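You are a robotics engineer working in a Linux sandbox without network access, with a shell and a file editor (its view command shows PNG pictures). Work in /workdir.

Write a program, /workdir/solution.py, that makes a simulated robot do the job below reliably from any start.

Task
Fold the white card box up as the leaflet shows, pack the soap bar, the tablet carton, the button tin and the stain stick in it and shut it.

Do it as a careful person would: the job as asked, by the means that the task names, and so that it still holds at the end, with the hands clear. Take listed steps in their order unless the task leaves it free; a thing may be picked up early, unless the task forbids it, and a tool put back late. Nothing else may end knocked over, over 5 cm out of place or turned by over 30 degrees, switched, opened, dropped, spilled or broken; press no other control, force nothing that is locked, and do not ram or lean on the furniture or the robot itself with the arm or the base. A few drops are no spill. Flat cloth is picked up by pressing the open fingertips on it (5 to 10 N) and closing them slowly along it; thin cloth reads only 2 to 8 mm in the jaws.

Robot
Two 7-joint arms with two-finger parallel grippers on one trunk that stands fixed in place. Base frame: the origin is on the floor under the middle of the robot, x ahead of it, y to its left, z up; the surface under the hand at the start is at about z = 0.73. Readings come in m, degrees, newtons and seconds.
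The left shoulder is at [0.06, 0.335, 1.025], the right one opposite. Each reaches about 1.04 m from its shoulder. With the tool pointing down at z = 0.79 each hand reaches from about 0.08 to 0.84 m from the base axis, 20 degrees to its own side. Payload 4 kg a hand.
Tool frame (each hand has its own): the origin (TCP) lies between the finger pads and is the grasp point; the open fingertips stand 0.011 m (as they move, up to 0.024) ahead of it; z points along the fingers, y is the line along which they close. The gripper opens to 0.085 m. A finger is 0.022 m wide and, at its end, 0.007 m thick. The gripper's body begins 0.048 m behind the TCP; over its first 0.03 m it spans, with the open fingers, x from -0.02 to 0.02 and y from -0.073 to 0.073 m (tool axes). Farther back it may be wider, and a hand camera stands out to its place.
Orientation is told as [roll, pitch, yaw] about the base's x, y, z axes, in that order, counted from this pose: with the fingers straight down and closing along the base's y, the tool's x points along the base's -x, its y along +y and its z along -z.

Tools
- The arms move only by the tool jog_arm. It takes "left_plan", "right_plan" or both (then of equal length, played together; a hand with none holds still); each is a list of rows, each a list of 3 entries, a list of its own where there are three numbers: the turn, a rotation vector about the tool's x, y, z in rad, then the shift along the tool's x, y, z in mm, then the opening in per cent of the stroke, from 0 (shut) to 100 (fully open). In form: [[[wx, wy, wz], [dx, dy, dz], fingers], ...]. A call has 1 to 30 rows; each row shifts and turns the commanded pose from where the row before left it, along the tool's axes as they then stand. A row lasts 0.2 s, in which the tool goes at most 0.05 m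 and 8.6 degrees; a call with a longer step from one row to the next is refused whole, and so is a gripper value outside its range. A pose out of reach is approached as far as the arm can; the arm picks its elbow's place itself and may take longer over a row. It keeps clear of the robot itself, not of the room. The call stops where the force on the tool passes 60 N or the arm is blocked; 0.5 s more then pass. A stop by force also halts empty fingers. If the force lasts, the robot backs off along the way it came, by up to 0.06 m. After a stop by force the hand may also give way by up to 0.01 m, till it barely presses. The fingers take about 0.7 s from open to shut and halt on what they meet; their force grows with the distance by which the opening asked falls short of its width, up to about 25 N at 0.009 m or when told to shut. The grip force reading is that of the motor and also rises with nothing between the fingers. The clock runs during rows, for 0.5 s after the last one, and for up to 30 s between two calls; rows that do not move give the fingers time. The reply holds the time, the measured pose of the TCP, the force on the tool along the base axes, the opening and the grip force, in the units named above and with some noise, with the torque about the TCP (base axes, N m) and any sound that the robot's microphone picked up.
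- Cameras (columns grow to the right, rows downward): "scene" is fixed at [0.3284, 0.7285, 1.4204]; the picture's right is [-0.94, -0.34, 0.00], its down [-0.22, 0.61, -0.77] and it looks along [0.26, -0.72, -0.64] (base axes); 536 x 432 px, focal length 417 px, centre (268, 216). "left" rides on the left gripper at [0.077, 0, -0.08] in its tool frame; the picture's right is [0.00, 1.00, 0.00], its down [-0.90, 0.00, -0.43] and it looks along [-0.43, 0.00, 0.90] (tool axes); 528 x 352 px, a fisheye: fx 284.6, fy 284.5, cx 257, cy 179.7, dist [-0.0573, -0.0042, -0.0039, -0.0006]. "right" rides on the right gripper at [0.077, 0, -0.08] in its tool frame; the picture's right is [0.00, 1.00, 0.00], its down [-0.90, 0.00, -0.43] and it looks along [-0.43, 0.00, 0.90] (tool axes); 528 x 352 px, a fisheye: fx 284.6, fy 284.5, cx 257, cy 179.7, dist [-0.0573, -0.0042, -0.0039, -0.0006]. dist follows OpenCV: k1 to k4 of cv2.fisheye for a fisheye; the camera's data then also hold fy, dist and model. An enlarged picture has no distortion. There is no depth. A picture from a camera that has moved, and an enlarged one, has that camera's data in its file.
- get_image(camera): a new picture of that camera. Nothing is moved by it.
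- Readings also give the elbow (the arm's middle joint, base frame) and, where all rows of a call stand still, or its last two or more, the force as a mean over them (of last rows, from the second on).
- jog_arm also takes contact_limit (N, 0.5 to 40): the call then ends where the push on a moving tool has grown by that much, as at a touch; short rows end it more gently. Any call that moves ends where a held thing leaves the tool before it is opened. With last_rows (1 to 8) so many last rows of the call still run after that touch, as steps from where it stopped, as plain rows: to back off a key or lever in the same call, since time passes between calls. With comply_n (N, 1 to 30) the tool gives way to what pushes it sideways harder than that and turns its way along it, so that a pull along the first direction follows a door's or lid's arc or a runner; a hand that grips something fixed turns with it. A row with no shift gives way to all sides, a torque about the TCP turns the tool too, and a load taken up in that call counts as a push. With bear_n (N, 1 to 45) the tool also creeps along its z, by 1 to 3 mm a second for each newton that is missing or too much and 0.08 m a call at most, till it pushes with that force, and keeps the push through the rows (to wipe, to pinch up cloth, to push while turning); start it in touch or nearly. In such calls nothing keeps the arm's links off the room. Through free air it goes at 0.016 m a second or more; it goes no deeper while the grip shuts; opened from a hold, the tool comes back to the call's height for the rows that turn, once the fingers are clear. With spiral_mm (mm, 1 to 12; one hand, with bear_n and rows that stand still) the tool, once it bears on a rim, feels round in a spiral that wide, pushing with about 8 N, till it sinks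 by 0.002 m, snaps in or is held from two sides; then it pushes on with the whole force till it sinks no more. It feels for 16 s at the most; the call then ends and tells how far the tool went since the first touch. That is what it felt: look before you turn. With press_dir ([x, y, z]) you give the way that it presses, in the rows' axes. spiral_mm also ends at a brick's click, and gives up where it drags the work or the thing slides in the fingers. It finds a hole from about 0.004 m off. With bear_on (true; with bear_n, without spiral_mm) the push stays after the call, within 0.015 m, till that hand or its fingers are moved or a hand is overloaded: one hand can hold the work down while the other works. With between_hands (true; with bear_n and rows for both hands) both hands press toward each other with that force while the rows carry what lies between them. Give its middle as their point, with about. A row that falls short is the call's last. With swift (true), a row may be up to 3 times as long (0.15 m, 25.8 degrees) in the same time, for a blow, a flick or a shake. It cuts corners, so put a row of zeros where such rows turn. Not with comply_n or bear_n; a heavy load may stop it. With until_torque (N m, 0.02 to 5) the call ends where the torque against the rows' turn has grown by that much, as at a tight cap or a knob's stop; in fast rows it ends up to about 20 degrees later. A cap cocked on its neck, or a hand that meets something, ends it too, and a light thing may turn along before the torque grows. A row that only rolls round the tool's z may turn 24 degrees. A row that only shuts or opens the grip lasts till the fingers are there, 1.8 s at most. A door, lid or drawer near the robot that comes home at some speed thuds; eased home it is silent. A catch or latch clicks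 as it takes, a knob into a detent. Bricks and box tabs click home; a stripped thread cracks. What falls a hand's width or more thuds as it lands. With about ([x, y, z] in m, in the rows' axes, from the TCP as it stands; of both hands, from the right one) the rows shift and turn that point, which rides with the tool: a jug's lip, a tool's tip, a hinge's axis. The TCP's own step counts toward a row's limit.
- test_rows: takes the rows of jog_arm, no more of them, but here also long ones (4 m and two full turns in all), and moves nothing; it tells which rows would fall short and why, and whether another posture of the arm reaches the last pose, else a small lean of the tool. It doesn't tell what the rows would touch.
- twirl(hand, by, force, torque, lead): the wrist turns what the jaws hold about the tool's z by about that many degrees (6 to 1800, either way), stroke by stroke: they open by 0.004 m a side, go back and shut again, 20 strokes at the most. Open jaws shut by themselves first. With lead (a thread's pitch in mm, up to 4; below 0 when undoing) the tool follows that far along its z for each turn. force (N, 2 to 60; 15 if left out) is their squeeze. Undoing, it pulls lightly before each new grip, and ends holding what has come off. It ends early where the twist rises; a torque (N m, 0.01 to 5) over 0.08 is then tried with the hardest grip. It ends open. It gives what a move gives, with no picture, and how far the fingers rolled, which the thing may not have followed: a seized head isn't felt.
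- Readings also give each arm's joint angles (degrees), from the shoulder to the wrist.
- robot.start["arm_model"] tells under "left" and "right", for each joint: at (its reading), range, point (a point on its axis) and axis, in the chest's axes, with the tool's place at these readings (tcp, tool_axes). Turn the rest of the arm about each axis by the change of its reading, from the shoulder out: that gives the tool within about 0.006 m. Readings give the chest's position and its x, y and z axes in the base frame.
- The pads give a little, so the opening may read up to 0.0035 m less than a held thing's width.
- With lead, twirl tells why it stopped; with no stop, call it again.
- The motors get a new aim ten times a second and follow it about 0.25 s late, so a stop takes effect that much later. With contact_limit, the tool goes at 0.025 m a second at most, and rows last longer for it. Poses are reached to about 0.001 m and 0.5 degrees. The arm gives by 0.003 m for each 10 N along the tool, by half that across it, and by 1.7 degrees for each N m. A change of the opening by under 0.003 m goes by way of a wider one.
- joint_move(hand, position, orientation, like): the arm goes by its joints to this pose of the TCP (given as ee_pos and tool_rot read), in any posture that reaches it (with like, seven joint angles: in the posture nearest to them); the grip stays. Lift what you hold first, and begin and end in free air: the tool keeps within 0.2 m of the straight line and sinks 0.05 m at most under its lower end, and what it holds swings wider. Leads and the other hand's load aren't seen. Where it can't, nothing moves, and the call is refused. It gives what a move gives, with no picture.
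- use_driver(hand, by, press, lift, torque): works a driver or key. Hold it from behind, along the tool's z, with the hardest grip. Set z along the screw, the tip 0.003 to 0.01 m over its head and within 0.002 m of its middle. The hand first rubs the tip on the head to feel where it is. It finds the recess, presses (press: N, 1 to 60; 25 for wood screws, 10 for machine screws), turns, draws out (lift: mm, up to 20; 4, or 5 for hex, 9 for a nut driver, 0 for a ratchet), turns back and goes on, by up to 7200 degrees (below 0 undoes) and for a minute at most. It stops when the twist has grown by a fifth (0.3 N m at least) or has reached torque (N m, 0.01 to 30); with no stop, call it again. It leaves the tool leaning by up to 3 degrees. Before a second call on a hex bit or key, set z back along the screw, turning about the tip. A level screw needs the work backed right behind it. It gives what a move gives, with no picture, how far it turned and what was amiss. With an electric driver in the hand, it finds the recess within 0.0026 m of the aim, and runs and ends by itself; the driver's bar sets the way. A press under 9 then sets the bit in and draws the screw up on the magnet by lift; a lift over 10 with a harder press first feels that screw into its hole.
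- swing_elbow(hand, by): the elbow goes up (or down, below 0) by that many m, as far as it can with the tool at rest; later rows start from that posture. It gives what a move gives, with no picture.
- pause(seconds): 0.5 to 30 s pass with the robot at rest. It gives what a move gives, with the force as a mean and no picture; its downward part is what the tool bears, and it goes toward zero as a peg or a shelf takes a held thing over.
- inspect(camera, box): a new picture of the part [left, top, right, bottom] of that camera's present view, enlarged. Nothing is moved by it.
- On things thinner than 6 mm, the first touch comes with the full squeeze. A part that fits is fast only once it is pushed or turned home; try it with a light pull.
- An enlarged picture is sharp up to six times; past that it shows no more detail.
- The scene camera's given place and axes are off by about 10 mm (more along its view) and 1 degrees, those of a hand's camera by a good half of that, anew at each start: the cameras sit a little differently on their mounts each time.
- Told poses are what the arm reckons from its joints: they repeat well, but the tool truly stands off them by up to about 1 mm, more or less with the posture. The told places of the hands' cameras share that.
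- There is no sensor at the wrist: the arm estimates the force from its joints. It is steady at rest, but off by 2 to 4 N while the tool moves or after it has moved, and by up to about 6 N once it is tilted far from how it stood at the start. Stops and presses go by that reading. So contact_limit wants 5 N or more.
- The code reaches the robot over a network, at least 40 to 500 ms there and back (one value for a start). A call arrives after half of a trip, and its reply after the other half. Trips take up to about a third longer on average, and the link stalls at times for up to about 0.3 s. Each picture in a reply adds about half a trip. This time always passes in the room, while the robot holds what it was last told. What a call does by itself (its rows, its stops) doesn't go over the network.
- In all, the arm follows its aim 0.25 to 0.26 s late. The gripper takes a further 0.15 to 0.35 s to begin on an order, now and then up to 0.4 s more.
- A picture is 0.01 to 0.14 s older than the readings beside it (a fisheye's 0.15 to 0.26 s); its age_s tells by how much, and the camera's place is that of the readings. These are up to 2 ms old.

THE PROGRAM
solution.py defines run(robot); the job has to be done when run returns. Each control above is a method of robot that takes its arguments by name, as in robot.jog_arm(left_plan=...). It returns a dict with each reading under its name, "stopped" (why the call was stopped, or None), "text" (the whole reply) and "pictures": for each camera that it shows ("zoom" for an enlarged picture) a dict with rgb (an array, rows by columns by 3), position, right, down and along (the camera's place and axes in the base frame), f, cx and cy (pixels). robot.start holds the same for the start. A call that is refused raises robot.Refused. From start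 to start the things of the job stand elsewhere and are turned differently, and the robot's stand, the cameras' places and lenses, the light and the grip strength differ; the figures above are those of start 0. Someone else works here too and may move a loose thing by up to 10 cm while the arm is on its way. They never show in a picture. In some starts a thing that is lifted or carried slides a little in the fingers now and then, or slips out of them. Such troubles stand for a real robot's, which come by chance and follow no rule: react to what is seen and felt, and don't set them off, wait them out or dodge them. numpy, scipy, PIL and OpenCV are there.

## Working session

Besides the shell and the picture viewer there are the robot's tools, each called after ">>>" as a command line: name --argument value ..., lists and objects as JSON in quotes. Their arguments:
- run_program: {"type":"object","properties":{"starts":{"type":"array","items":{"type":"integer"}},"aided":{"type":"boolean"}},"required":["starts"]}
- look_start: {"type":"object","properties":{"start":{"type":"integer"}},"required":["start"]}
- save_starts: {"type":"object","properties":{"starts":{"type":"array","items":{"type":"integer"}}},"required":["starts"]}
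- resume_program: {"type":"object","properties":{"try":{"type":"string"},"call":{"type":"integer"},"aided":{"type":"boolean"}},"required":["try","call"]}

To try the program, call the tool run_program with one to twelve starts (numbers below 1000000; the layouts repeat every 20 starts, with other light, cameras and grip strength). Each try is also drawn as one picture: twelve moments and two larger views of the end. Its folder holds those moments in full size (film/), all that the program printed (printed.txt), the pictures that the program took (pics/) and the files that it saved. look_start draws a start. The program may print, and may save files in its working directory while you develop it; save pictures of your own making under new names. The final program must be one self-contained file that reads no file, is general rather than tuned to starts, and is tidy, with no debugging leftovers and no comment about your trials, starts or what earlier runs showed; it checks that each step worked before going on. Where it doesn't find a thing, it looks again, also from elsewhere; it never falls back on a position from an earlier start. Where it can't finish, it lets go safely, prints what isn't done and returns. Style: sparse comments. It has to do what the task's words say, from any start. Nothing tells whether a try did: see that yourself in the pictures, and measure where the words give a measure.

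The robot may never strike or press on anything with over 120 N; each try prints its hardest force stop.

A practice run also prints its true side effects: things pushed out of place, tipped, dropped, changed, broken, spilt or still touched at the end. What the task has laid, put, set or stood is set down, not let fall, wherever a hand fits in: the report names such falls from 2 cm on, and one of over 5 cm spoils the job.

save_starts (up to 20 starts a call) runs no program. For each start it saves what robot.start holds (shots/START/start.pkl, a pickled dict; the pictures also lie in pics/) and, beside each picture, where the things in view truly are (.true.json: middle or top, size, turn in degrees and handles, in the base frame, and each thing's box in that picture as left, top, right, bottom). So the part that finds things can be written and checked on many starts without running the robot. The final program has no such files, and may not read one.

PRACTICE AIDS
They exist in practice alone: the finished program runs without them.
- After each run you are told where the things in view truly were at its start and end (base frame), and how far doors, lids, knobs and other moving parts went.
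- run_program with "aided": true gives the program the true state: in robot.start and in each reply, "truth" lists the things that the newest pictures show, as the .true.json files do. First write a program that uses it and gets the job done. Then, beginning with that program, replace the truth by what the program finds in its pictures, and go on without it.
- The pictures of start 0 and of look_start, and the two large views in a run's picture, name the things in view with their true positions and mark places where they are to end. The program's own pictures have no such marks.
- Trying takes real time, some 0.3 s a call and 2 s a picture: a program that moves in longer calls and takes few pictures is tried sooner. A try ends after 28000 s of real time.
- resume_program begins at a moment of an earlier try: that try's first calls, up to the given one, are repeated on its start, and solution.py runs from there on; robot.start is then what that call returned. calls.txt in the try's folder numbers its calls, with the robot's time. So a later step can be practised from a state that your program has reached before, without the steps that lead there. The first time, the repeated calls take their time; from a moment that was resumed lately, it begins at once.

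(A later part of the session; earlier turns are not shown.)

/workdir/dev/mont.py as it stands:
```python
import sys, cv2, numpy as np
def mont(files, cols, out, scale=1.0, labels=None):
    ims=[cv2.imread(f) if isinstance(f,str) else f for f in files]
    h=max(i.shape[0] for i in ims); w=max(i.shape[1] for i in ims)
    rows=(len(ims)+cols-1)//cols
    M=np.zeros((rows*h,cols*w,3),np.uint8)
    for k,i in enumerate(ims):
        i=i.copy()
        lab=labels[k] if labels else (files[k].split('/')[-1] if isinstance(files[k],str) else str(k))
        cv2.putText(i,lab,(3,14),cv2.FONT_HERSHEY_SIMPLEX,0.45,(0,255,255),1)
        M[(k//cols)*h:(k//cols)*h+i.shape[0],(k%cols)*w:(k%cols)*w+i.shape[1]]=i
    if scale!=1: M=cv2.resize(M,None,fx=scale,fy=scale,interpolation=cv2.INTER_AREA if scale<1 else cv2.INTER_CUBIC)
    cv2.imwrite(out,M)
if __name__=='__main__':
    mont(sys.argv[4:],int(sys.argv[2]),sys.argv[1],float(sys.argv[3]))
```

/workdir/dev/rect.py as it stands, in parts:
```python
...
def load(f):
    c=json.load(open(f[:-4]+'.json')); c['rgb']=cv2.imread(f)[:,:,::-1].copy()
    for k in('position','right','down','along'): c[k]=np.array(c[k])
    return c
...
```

View /workdir/v/a.png

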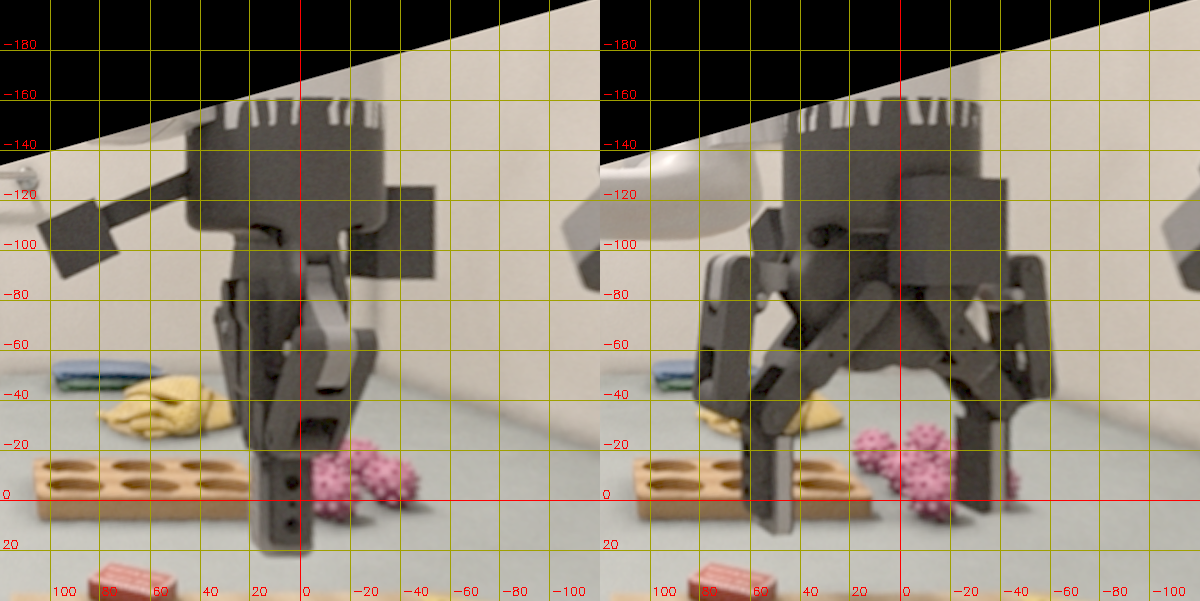

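```bash
cd /workdir; ls; ls dev runs; cat dev/lib.py; cat dev/e3.py; cat dev/mk.sh dev/last.sh
```

```text
dev
pics
runs
shots
solution.py
start0
v
dev:
e1.py
e2.py
e3.py
last.sh
lib.py
mk.sh
mont.py
rect.py

runs:
002_start0
003_start0
004_start2
005_start0
005_start2
005_start4
005_start5
006_start5
006_start9
007_start5
007_start9
008_start5
008_start9
009_start8
009_start9
010_start8
010_start9
import numpy as np, json, cv2
from scipy.spatial.transform import Rotation as Rot
R0=np.diag([-1.,1,-1])
A=np.array
def rx(a): return Rot.from_euler('x',a,degrees=True).as_matrix()
def ry(a): return Rot.from_euler('y',a,degrees=True).as_matrix()
def rz(a): return Rot.from_euler('z',a,degrees=True).as_matrix()
def rpy(r): return Rot.from_euler('xyz',r,degrees=True).as_matrix()@R0
def sind(a): return np.sin(np.radians(a))
def cosd(a): return np.cos(np.radians(a))
LOG=open('log.txt','w')
def log(*a):
    print(*a,file=LOG); LOG.flush()
def f1(v): return '['+' '.join('%.1f'%x for x in v)+']'
SH={'right side':'sN','left side':'sF','right front ear':'efN','left front ear':'efF','right back ear':'ebN','left back ear':'ebF','front wall':'fw','wall top':'wt','inner wall':'iw','back wall':'bw','lid':'lid','right lid wing':'wN','left lid wing':'wF','lid flap':'flap'}
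def tip_len(g):
    s=(g*0.85/2-5)/57.15
    return 24-57.15*(1-np.sqrt(1-s*s))

def ori(yaw,lean):
    return Rot.from_rotvec([lean[1],-lean[0],0],degrees=True).as_matrix()@rz(yaw)@R0
class Bot:
    """state of a hand: [x y z yaw leanx leany grip], mm, base frame"""
    def __init__(s,robot):
        s.r=robot; s.last=robot.start; s.T={}; s.n=0
        s.cmd={}
        for h in('left','right'):
            s.cmd[h]=A([0,0,0,0,0,0,min(100,round(s.last[h+'_width']/0.00085))],float)
            j7=s.last[h+'_joint angles'][6]
            s.cmd[h][3]=(150-j7)*(1 if h=='left' else -1)
            s.sync(h)
        s.note(robot.start)
        s.O=np.zeros(3); s.yaw=0; s.B=np.eye(3)
    def sync(s,h):
        p,R=s.meas(h); z=R[:,2]; t=np.degrees(np.arccos(min(1,-z[2]))); lean=z[:2]/max(1e-9,np.hypot(*z[:2]))*t
        x=(Rot.from_rotvec([-lean[1],lean[0],0],degrees=True).as_matrix()@R)[:,0]
        yaw=np.degrees(np.arctan2(-x[1],-x[0])); y0=s.cmd[h][3]
        s.cmd[h][:6]=[*p,y0+(yaw-y0+180)%360-180,*lean]
    def meas(s,h): return A(s.last[h+'_ee_pos'])*1000,rpy(s.last[h+'_tool_rot'])
    def Rof(s,h): return ori(s.cmd[h][3],s.cmd[h][4:6])
    def note(s,r):
        s.seen=set()
        for t in r.get('truth',[]): s.T[t['name']]=t; s.seen.add(t['name'])
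    def call(s,name,**k):
        r=getattr(s.r,name)(**k); s.n+=1
        if 'left_ee_pos' in r: s.last=r
        s.note(r)
        return r
    def true_frame(s):
        t=s.T['white card box']; s.O=A(t['centre'])*1000.; s.O[2]=742.
        yaw=t['yaw']%360-180
        a=s.T.get('white card box lid flap')
        if a and 'white card box lid flap' in s.seen and abs(a['centre'][2]-0.743)<0.003:
            d=A(t['centre'])-A(a['centre']); yaw=-np.degrees(np.arctan2(d[0],d[1]))
        s.yaw=yaw; s.B=rz(yaw)
    def ang(s,k):
        return s.T['white card box '+{v:q for q,v in SH.items()}[k]]['now']
    def state(s,tag='',only=None):
        o=[]
        for k,v in SH.items():
            n='white card box '+k
            if n in s.seen and abs(s.T[n]['now'])>0.5 and (only is None or v in only): o.append('%s=%.0f'%(v,s.T[n]['now']))
        b=s.T['white card box']
        log('  #%d t=%.0f'%(s.n,s.last['time_s']),tag,' '.join(o),'| box','[%.0f %.0f %.0f]'%tuple(s.B.T@(A(b['centre'])*1000-s.O)),'%.0f'%(b['yaw']%360-180),b.get('tilt') or '')
    def hand(s,h,tag=''):
        p,R=s.meas(h); g=s.last[h+'_width']/0.00085
        tip=s.B.T@(p+R[:,2]*tip_len(g)-s.O)
        e=s.B.T@(p-s.cmd[h][:3])
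        log('     ',h[0],tag,'tip',f1(tip),'err',f1(e),'F',f1(s.last[h+'_contact_force']),'w%.1f'%(s.last[h+'_width']*1000))
    def pose(s,tip,yaw,lean=(0,0),g=0,off=(0,0,0)):
        """hand state for a fingertip point given in the box frame"""
        lean=s.B[:2,:2]@A(lean,float); R=ori(yaw+s.yaw,lean)
        return A([*(s.O+s.B@A(tip,float)-R@(A(off,float)+A([0,0,tip_len(g)]))),yaw+s.yaw,*lean,g])
    def rows(s,h,way,step,turn):
        out=[]; a=s.cmd[h]
        for b in way:
            d=b-a
            n=int(max(np.linalg.norm(d[:3])/step,(abs(d[3])*1.02+np.linalg.norm(d[4:6]))/turn)+0.999) or 1
            out+=[a+d*i/n for i in range(1,n+1)]; a=b
        return out
    def play(s,ways,step=45,turn=8.4,**opt):
        rows={h:s.rows(h,w,step,turn) for h,w in ways.items()}
        n=max(map(len,rows.values()))
        for h in rows: rows[h]+=[rows[h][-1]]*(n-len(rows[h]))
        for a in range(0,n,30):
            plans={}
            for h in rows:
                p,R=s.cmd[h][:3],s.Rof(h); pl=[]
                for b in rows[h][a:a+30]:
                    q,Q=b[:3],ori(b[3],b[4:6])
                    pl.append([Rot.from_matrix(R.T@Q).as_rotvec().tolist(),(R.T@(q-p)).tolist(),float(np.clip(b[6],0,100))]); p,R=q,Q
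                plans[h+'_plan']=pl; s.cmd[h]=b.copy()
            r=s.call('jog_arm',**plans,**opt)
            extra=[l for l in r['text'].split('\n') if not any(l.startswith(x) for x in('time_s','left_','right_','chest','truth')) and 'joints allow' not in l]
            if extra or r['stopped']: log('   !!',r['stopped'],extra)
            if r['stopped'] or any('out of reach' in l for l in extra):
                for h in rows: s.sync(h)
                break
        return r
    def go(s,h,*way,**k): return s.play({h:list(way)},**k)
    def moved(s,h,d,g=None):
        a=s.cmd[h].copy(); a[:3]+=s.B@A(d,float)
        if g is not None: a[6]=g
        return a
    def shift(s,h,d,g=None,**k): return s.go(h,s.moved(h,d,g),**k)
    def still(s,h,n=3,g=None,**k): return s.go(h,*[s.moved(h,[0,0,0],g)]*n,**k)
    def snap(s,name,centre=(0,0,30),half=170,cam='scene'):
        if cam=='scene':
            c=s.r.start['pictures'].get(cam)
            if c is None: c=s.scene=getattr(s,'scene',None) or s.call('get_image',camera='scene')['pictures']['scene']
            d=(s.O+s.B@A(centre,float))/1000-c['position']; z=d@c['along']
            u=c['cx']+c['f']*(d@c['right'])/z; v=c['cy']+c['f']*(d@c['down'])/z; w=half/1000*c['f']/z
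            r=s.call('inspect',camera=cam,box=[int(max(0,u-w)),int(max(0,v-w)),int(min(535,u+w)),int(min(431,v+w))])['pictures']['zoom']
        else: r=s.call('get_image',camera=cam)['pictures'][cam]
        cv2.imwrite('s%03d_%s.png'%(s.n,name),r['rgb'][:,:,::-1])
        s.state(name)
def run(robot):
    b=Bot(robot); b.true_frame(); b.state('start')
    key=round(b.O[1])
    pt=lambda a,r: (-96.5-r*cosd(a)-1.5*sind(a),1.5+r*sind(a)-1.5*cosd(a))
    if key==92:
        H=lambda z: b.pose([0,-60,z],-180,(0,20),0)
        P=lambda x,z,t=12: b.pose([x,35,z],180,(t,-5),0,(11,0,0))
        b.play({'right':[H(100),H(3),H(-6)],'left':[P(-195,60)]})
        b.go('right',b.moved('right',[-38,0,0]),b.moved('right',[-34,0,-4]),step=8); b.hand('right'); b.state()
        b.true_frame()
        b.go('left',P(-157,10),P(-157,-9))
        b.go('left',*[P(pt(a,54)[0]+dx,pt(a,54)[1]-9) for a,dx in((0,4),(10,6),(20,6),(35,6))],step=6); b.state()
        for th in(60,90,105,120,135,150):
            b.go('left',P(*pt(th,38)),step=15); b.hand('left'); b.state('at %d'%th)
            if th==135: b.snap('up',half=200)
            b.go('left',P(*pt(th-50,38)),step=25); b.hand('left'); b.state('released')
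            if th==120:
                b.call('pause',seconds=2); b.state()
                b.call('pause',seconds=6); b.state()
    else:
        H=lambda z: b.pose([0,60,z],-180,(0,20),0)
        P=lambda y,z,t=3: b.pose([0,y,z],180,(0,-t),100,(0,-42.5,0))
        log(ori(180,(0,0))@A([0,-42.5,0]))
        b.play({'right':[H(100),H(3),H(-12)],'left':[P(205,60)]})
        b.go('left',P(205,0));b.hand('left')
        b.go('left',P(191,0.5),step=5); b.hand('left'); b.state()
        for z in(5,10,16,22,30,38,46):
            b.go('left',P(191-z*z/170,z+1,3-z*0.4),step=4); b.hand('left'); b.state()
        b.shift('left',[0,30,0]); b.state('released')
#!/bin/bash
cd /workdir; cat dev/lib.py "$@" > solution.py; python3 -c "import ast;ast.parse(open('/workdir/solution.py').read())"
#!/bin/bash
cd /workdir; date +%T; n=$(ls runs | sort -V | tail -1 | cut -d_ -f1); for d in runs/${n}_*; do echo $d; cat $d/log.txt; grep -A8 Traceback $d/printed.txt; done
fs=$(ls runs/${n}_*/s[0-9]*.png 2>/dev/null); [ -n "$fs" ] && python3 dev/mont.py v/a.png ${1:-3} ${2:-1} $fs
```

View /workdir/start0/pics/000_scene.png

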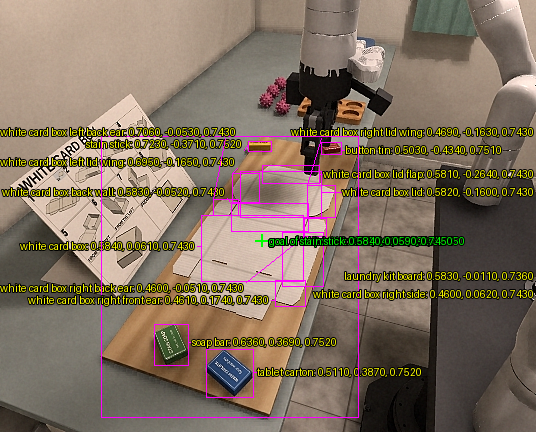

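```bash
cd /workdir; ls runs/003_start0/pics runs/002_start0/pics v; python3 -c "
import json
d=json.load(open('shots/0/pics/000_scene.true.json')) if __import__('os').path.exists('shots/0/pics/000_scene.true.json') else None
print(json.dumps(d)[:6000])"; ls shots/0 shots/0/*
```

```text
runs/002_start0/pics:
000_left.json
000_left.png
000_right.json
000_right.png
000_scene.json
000_scene.png
003_right.json
003_right.png
005_zoom.json
005_zoom.png
006_zoom.json
006_zoom.png
007_zoom.json
007_zoom.png
008_zoom.json
008_zoom.png
009_zoom.json
009_zoom.png
011_right.json
011_right.png
012_zoom.json
012_zoom.png
015_right.json
015_right.png
016_zoom.json
016_zoom.png
017_zoom.json
017_zoom.png

runs/003_start0/pics:
000_left.json
000_left.png
000_right.json
000_right.png
000_scene.json
000_scene.png
004_left.json
004_left.png
005_zoom.json
005_zoom.png
006_zoom.json
006_zoom.png
007_zoom.json
007_zoom.png
008_zoom.json
008_zoom.png
009_zoom.json
009_zoom.png
011_left.json
011_left.png
012_zoom.json
012_zoom.png
015_left.json
015_left.png
016_zoom.json
016_zoom.png
018_left.json
018_left.png
019_zoom.json
019_zoom.png
022_left.json
022_left.png
023_zoom.json
023_zoom.png

v:
a.png
b.png
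r016.png
r019.png
{"time_s": 0.0, "things": [{"name": "white card box", "centre": [0.584, 0.061, 0.743], "size": [0.193, 0.173, 0.003], "yaw": 180.0, "tilt": 0, "foot_top_z": [0.742, 0.745], "box": [201, 215, 303, 281]}, {"name": "soap bar", "centre": [0.636, 0.369, 0.752], "size": [0.068, 0.044, 0.02], "yaw": -42.0, "tilt": 0, "foot_top_z": [0.742, 0.762], "box": [154, 324, 188, 365]}, {"name": "white card box inside", "top": [0.584, 0.059, 0.745], "size": [0.166, 0.136], "yaw": 180.0}, {"name": "tablet carton", "centre": [0.511, 0.387, 0.752], "size": [0.07, 0.046, 0.02], "yaw": -22.0, "tilt": 0, "foot_top_z": [0.742, 0.762], "box": [206, 349, 253, 397]}, {"name": "button tin", "centre": [0.503, -0.434, 0.751], "size": [0.056, 0.04, 0.018], "yaw": -148.0, "tilt": 0, "foot_top_z": [0.742, 0.76], "box": [321, 142, 341, 154]}, {"name": "stain stick", "centre": [0.723, -0.371, 0.752], "size": [0.072, 0.026, 0.02], "yaw": -159.0, "tilt": 0, "foot_top_z": [0.742, 0.762], "box": [248, 141, 271, 151]}, {"name": "white card box right lid wing", "centre": [0.469, -0.163, 0.743], "handles": [[0.453, -0.175, 0.743]], "moves": "turns", "axis": [0.01, 1.0, 0.0], "pivot": [0.49, -0.16, 0.743], "now": 0.0, "shut_open": [90.0, 0.0], "box": [307, 185, 335, 217]}, {"name": "white card box lid flap", "centre": [0.581, -0.264, 0.743], "handles": [[0.581, -0.279, 0.743]], "moves": "turns", "axis": [-1.0, 0.01, 0.0], "pivot": [0.582, -0.242, 0.743], "now": 0.0, "shut_open": [90.0, 0.0], "box": [262, 165, 319, 183]}, {"name": "white card box lid", "centre": [0.582, -0.16, 0.743], "moves": "turns", "axis": [-1.0, 0.01, 0.0], "pivot": [0.583, -0.079, 0.743], "now": 0.0, "shut_open": [90.0, 0.0], "box": [240, 171, 321, 217]}, {"name": "white card box right back ear", "centre": [0.46, -0.051, 0.743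], "handles": [[0.464, -0.074, 0.743]], "moves": "turns", "axis": [-1.0, 0.01, 0.0], "pivot": [0.459, -0.022, 0.743], "now": 0.0, "shut_open": [90.0, 0.0], "box": [304, 218, 326, 236]}, {"name": "white card box back wall", "centre": [0.583, -0.052, 0.743], "moves": "turns", "axis": [-1.0, 0.01, 0.0], "pivot": [0.583, -0.026, 0.743], "now": -0.0, "shut_open": [90.0, 0.0], "box": [231, 203, 308, 231]}, {"name": "white card box left lid wing", "centre": [0.695, -0.165, 0.743], "handles": [[0.711, -0.177, 0.743]], "moves": "turns", "axis": [-0.01, -1.0, 0.0], "pivot": [0.674, -0.161, 0.743], "now": 0.0, "shut_open": [90.0, 0.0], "box": [232, 173, 259, 202]}, {"name": "laundry kit board", "centre": [0.583, -0.011, 0.736], "size": [0.88, 0.33, 0.012], "yaw": -90.0, "tilt": 0, "foot_top_z": [0.73, 0.742], "box": [101, 136, 358, 417]}, {"name": "white card box right front ear", "centre": [0.461, 0.174, 0.743], "handles": [[0.466, 0.197, 0.743]], "moves": "turns", "axis": [1.0, -0.01, 0.0], "pivot": [0.46, 0.145, 0.743], "now": -0.0, "shut_open": [90.0, 0.0], "box": [275, 280, 305, 306]}, {"name": "white card box right side", "centre": [0.46, 0.062, 0.743], "moves": "turns", "axis": [0.01, 1.0, 0.0], "pivot": [0.487, 0.061, 0.743], "now": 0.0, "shut_open": [90.0, 0.0], "box": [282, 232, 323, 286]}, {"name": "white card box left back ear", "centre": [0.706, -0.053, 0.743], "handles": [[0.695, -0.075, 0.743]], "moves": "turns", "axis": [-1.0, 0.01, 0.0], "pivot": [0.707, -0.023, 0.743], "now": 0.0, "shut_open": [90.0, 0.0], "box": [213, 199, 238, 215]}]}
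shots/0/start.pkl

shots/0:
pics
start.pkl

shots/0/pics:
000_left.json
000_left.png
000_left.true.json
000_right.json
000_right.png
000_right.true.json
000_scene.json
000_scene.png
000_scene.true.json
```

View /workdir/runs/003_start0/pics/012_zoom.png

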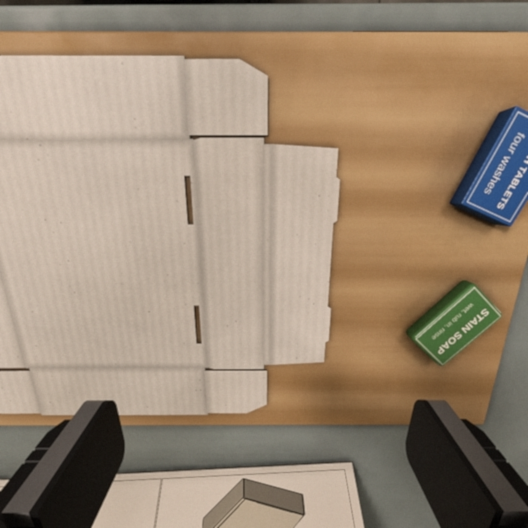

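```bash
cd /workdir; python3 dev/mont.py v/a.png 3 1 runs/003_start0/pics/005_zoom.png runs/003_start0/pics/006_zoom.png runs/003_start0/pics/007_zoom.png runs/003_start0/pics/008_zoom.png runs/003_start0/pics/009_zoom.png runs/003_start0/pics/019_zoom.png; cat dev/mont.py dev/rect.py
```

```text
import sys, cv2, numpy as np
def mont(files, cols, out, scale=1.0, labels=None):
    ims=[cv2.imread(f) if isinstance(f,str) else f for f in files]
    h=max(i.shape[0] for i in ims); w=max(i.shape[1] for i in ims)
    rows=(len(ims)+cols-1)//cols
    M=np.zeros((rows*h,cols*w,3),np.uint8)
    for k,i in enumerate(ims):
        i=i.copy()
        lab=labels[k] if labels else (files[k].split('/')[-1] if isinstance(files[k],str) else str(k))
        cv2.putText(i,lab,(3,14),cv2.FONT_HERSHEY_SIMPLEX,0.45,(0,255,255),1)
        M[(k//cols)*h:(k//cols)*h+i.shape[0],(k%cols)*w:(k%cols)*w+i.shape[1]]=i
    if scale!=1: M=cv2.resize(M,None,fx=scale,fy=scale,interpolation=cv2.INTER_AREA if scale<1 else cv2.INTER_CUBIC)
    cv2.imwrite(out,M)
if __name__=='__main__':
    mont(sys.argv[4:],int(sys.argv[2]),sys.argv[1],float(sys.argv[3]))
import json,cv2,numpy as np
def load(f):
    c=json.load(open(f[:-4]+'.json')); c['rgb']=cv2.imread(f)[:,:,::-1].copy()
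    for k in('position','right','down','along'): c[k]=np.array(c[k])
    return c
def proj(c,P):
    d=P-c['position']; x=d@c['right']; y=d@c['down']; z=d@c['along']
    if c.get('model')=='fisheye':
        r=np.hypot(x,y)+1e-12; t=np.arctan2(r,z); k=c['dist']
        td=t*(1+k[0]*t**2+k[1]*t**4+k[2]*t**6+k[3]*t**8)
        return np.stack([c['f']*td*x/r+c['cx'],c['fy']*td*y/r+c['cy']],-1)
    return np.stack([c['f']*x/z+c['cx'],c.get('fy',c['f'])*y/z+c['cy']],-1)
def rect(c,x0,x1,y0,y1,z,res):
    xs=np.arange(x0,x1,res); ys=np.arange(y0,y1,res)
    X,Y=np.meshgrid(xs,ys,indexing='ij')
    uv=proj(c,np.stack([X,Y,np.full_like(X,z)],-1)).astype(np.float32)
    return cv2.remap(c['rgb'],uv[...,0]-0.5,uv[...,1]-0.5,cv2.INTER_CUBIC)
```

View /workdir/v/a.png

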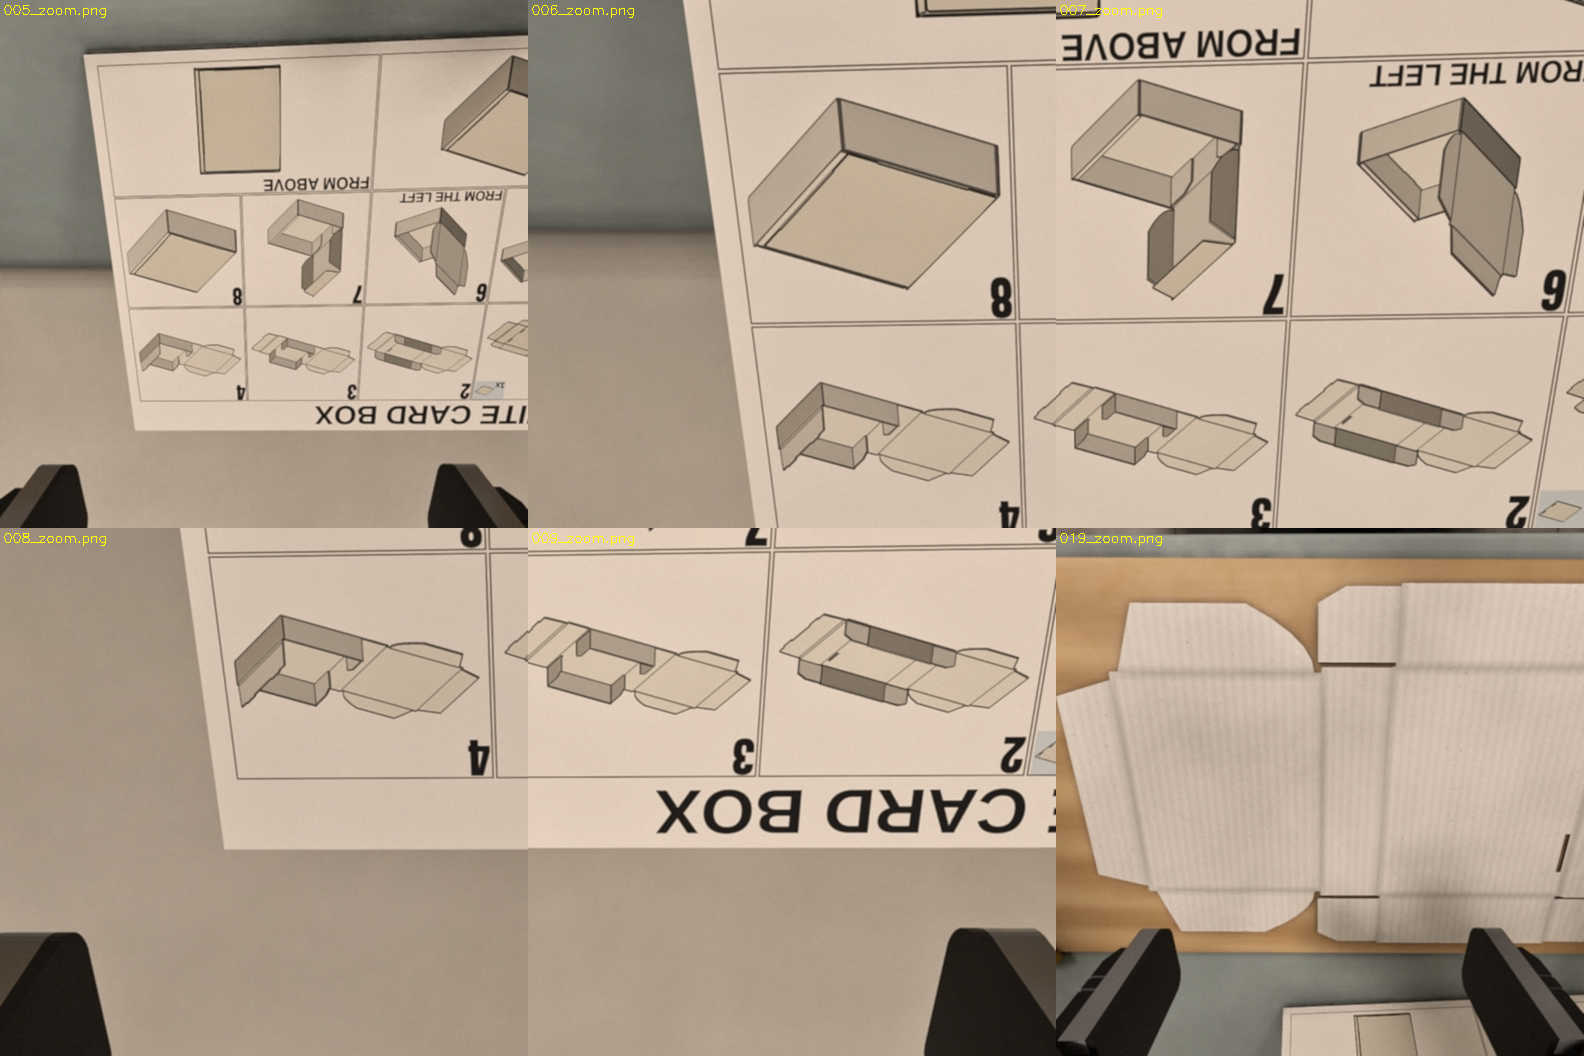

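```bash
cd /workdir; python3 - <<'E'
import pickle,json,glob,numpy as np
s=pickle.load(open('shots/0/start.pkl','rb'))
print([k for k in s.keys()])
print(json.dumps(s['arm_model']['left'],default=lambda x:np.round(x,4).tolist()))
for n in range(20):
    T={}
    for f in glob.glob(f'shots/{n}/pics/*.true.json'):
        for t in json.load(open(f))['things']: T[t['name']]=t
    b=np.array(T['white card box']['centre'])
    g=lambda k: '%s(%d,%d,%d)'%(k[:3],*((np.array(T[k]['centre'])-b)[:2]*1000),T[k]['yaw']) if k in T else k[:3]+'?'
    print(n,b[:2],' '.join(g(k) for k in['laundry kit board','soap bar','tablet carton','button tin','stain stick']))
E
```

```text
['stopped', 'text', 'time_s', 'left_ee_pos', 'left_tool_rot', 'left_contact_force', 'left_ft_torque', 'left_width', 'left_grip_force', 'left_joint angles', 'left_elbow', 'right_ee_pos', 'right_tool_rot', 'right_contact_force', 'right_ft_torque', 'right_width', 'right_grip_force', 'right_joint angles', 'right_elbow', 'chest position', 'chest axes', 'pictures', 'arm_model']
{"at": [-3.76, 17.18, -38.99, 83.51, 10.75, 83.18, 144.82], "range": [[-175.0, 175.0], [-126.0, 126.0], [-175.0, 175.0], [2.0, 145.0], [-175.0, 175.0], [-117.0, 117.0], [-175.0, 175.0]], "point": [[0.06, 0.33, -0.1284], [0.0596, 0.3354, 0.0], [0.1212, 0.3458, 0.201], [0.1797, 0.3447, 0.4032], [0.3452, 0.22, 0.3793], [0.431, 0.1592, 0.3666], [0.4306, 0.1591, 0.1991]], "axis": [[0.0, 0.0, -1.0], [-0.0656, 0.9978, 0.0], [0.2947, 0.0194, 0.9554], [0.5488, 0.815, -0.1858], [0.8106, -0.5732, -0.1202], [0.5773, 0.8165, -0.0006], [-0.0015, 0.0003, -1.0]], "slides": [false, false, false, false, false, false, false], "tcp": [0.4304, 0.1591, 0.0571], "tool_axes": [[-1.0, 0.0015, 0.0015], [0.0015, 1.0, 0.0003], [-0.0015, 0.0003, -1.0]]}
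0 [0.584 0.061] lau(-1,-72,-90) soa(52,308,-42) tab(-72,326,-22) but(-80,-495,-148) sta(139,-432,-159)
1 [0.599 0.052] lau? soa(138,300,154) tab(-96,340,-85) but(139,-379,-12) sta(47,-486,97)
2 [0.499 0.145] lau? soa(-9,314,-67) tab(-150,208,-48) but(-6,-396,-135) sta(90,-485,-172)
3 [0.54  0.045] lau? soa(42,284,-134) tab(-52,305,160) but(127,-337,76) sta(-116,-407,97)
4 [0.539 0.039] lau? soa(23,335,-28) tab(-144,199,-137) but(127,-453,5) sta(36,-464,93)
5 [0.509 0.088] lau? soa(28,302,155) tab(146,278,-65) but(61,-457,153) sta(-115,-412,-88)
6 [0.489 0.226] lau(0,-72,-90) soa(95,296,75) tab(-60,302,16) but(-120,-472,164) sta(-149,-384,-174)
7 [0.483 0.158] lau(0,-72,-90) soa(143,269,-146) tab(-135,249,-39) but(-89,-509,-169) sta(-5,-434,-141)
8 [0.549 0.092] lau? soa(122,252,125) tab(-66,314,136) but(53,-479,148) sta(-128,-395,146)
9 [0.532 0.109] lau? soa(111,254,-27) tab(-103,265,-6) but(-152,-413,72) sta(-18,-520,21)
10 [0.449 0.042] lau? soa(153,242,-12) tab(-27,343,131) but(-91,-418,-114) sta(32,-485,16)
11 [0.582 0.126] lau? soa(137,272,85) tab(-134,252,36) but(35,-444,114) sta(-53,-469,5)
12 [0.444 0.055] lau? soa(150,290,-6) tab(-143,312,52) but(-131,-390,-85) sta(89,-434,174)
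13 [0.544 0.109] lau? soa(132,259,14) tab(-73,339,-36) but(75,-447,-102) sta(131,-451,89)
14 [0.493 0.179] lau? soa(151,220,102) tab(-140,200,-118) but(48,-387,105) sta(61,-496,159)
15 [0.438 0.027] lau? soa(-151,240,-2) tab(-15,336,128) but(129,-355,13) sta(-98,-425,114)
16 [0.534 0.026] lau? soa(-64,252,65) tab(-43,339,-21) but(79,-523,-180) sta(78,-457,178)
17 [0.499 0.042] lau(0,-72,-90) soa(154,243,-133) tab(-57,349,-123) but(105,-486,107) sta(158,-370,-19)
18 [ 0.393 -0.004] lau? soa(-156,251,-123) tab(107,270,-64) but(-11,-501,47) sta(160,-408,-88)
19 [0.399 0.192] lau(0,-72,-90) soa(62,332,-83) tab(-105,289,-14) but(125,-413,117) sta(-57,-464,-170)
```

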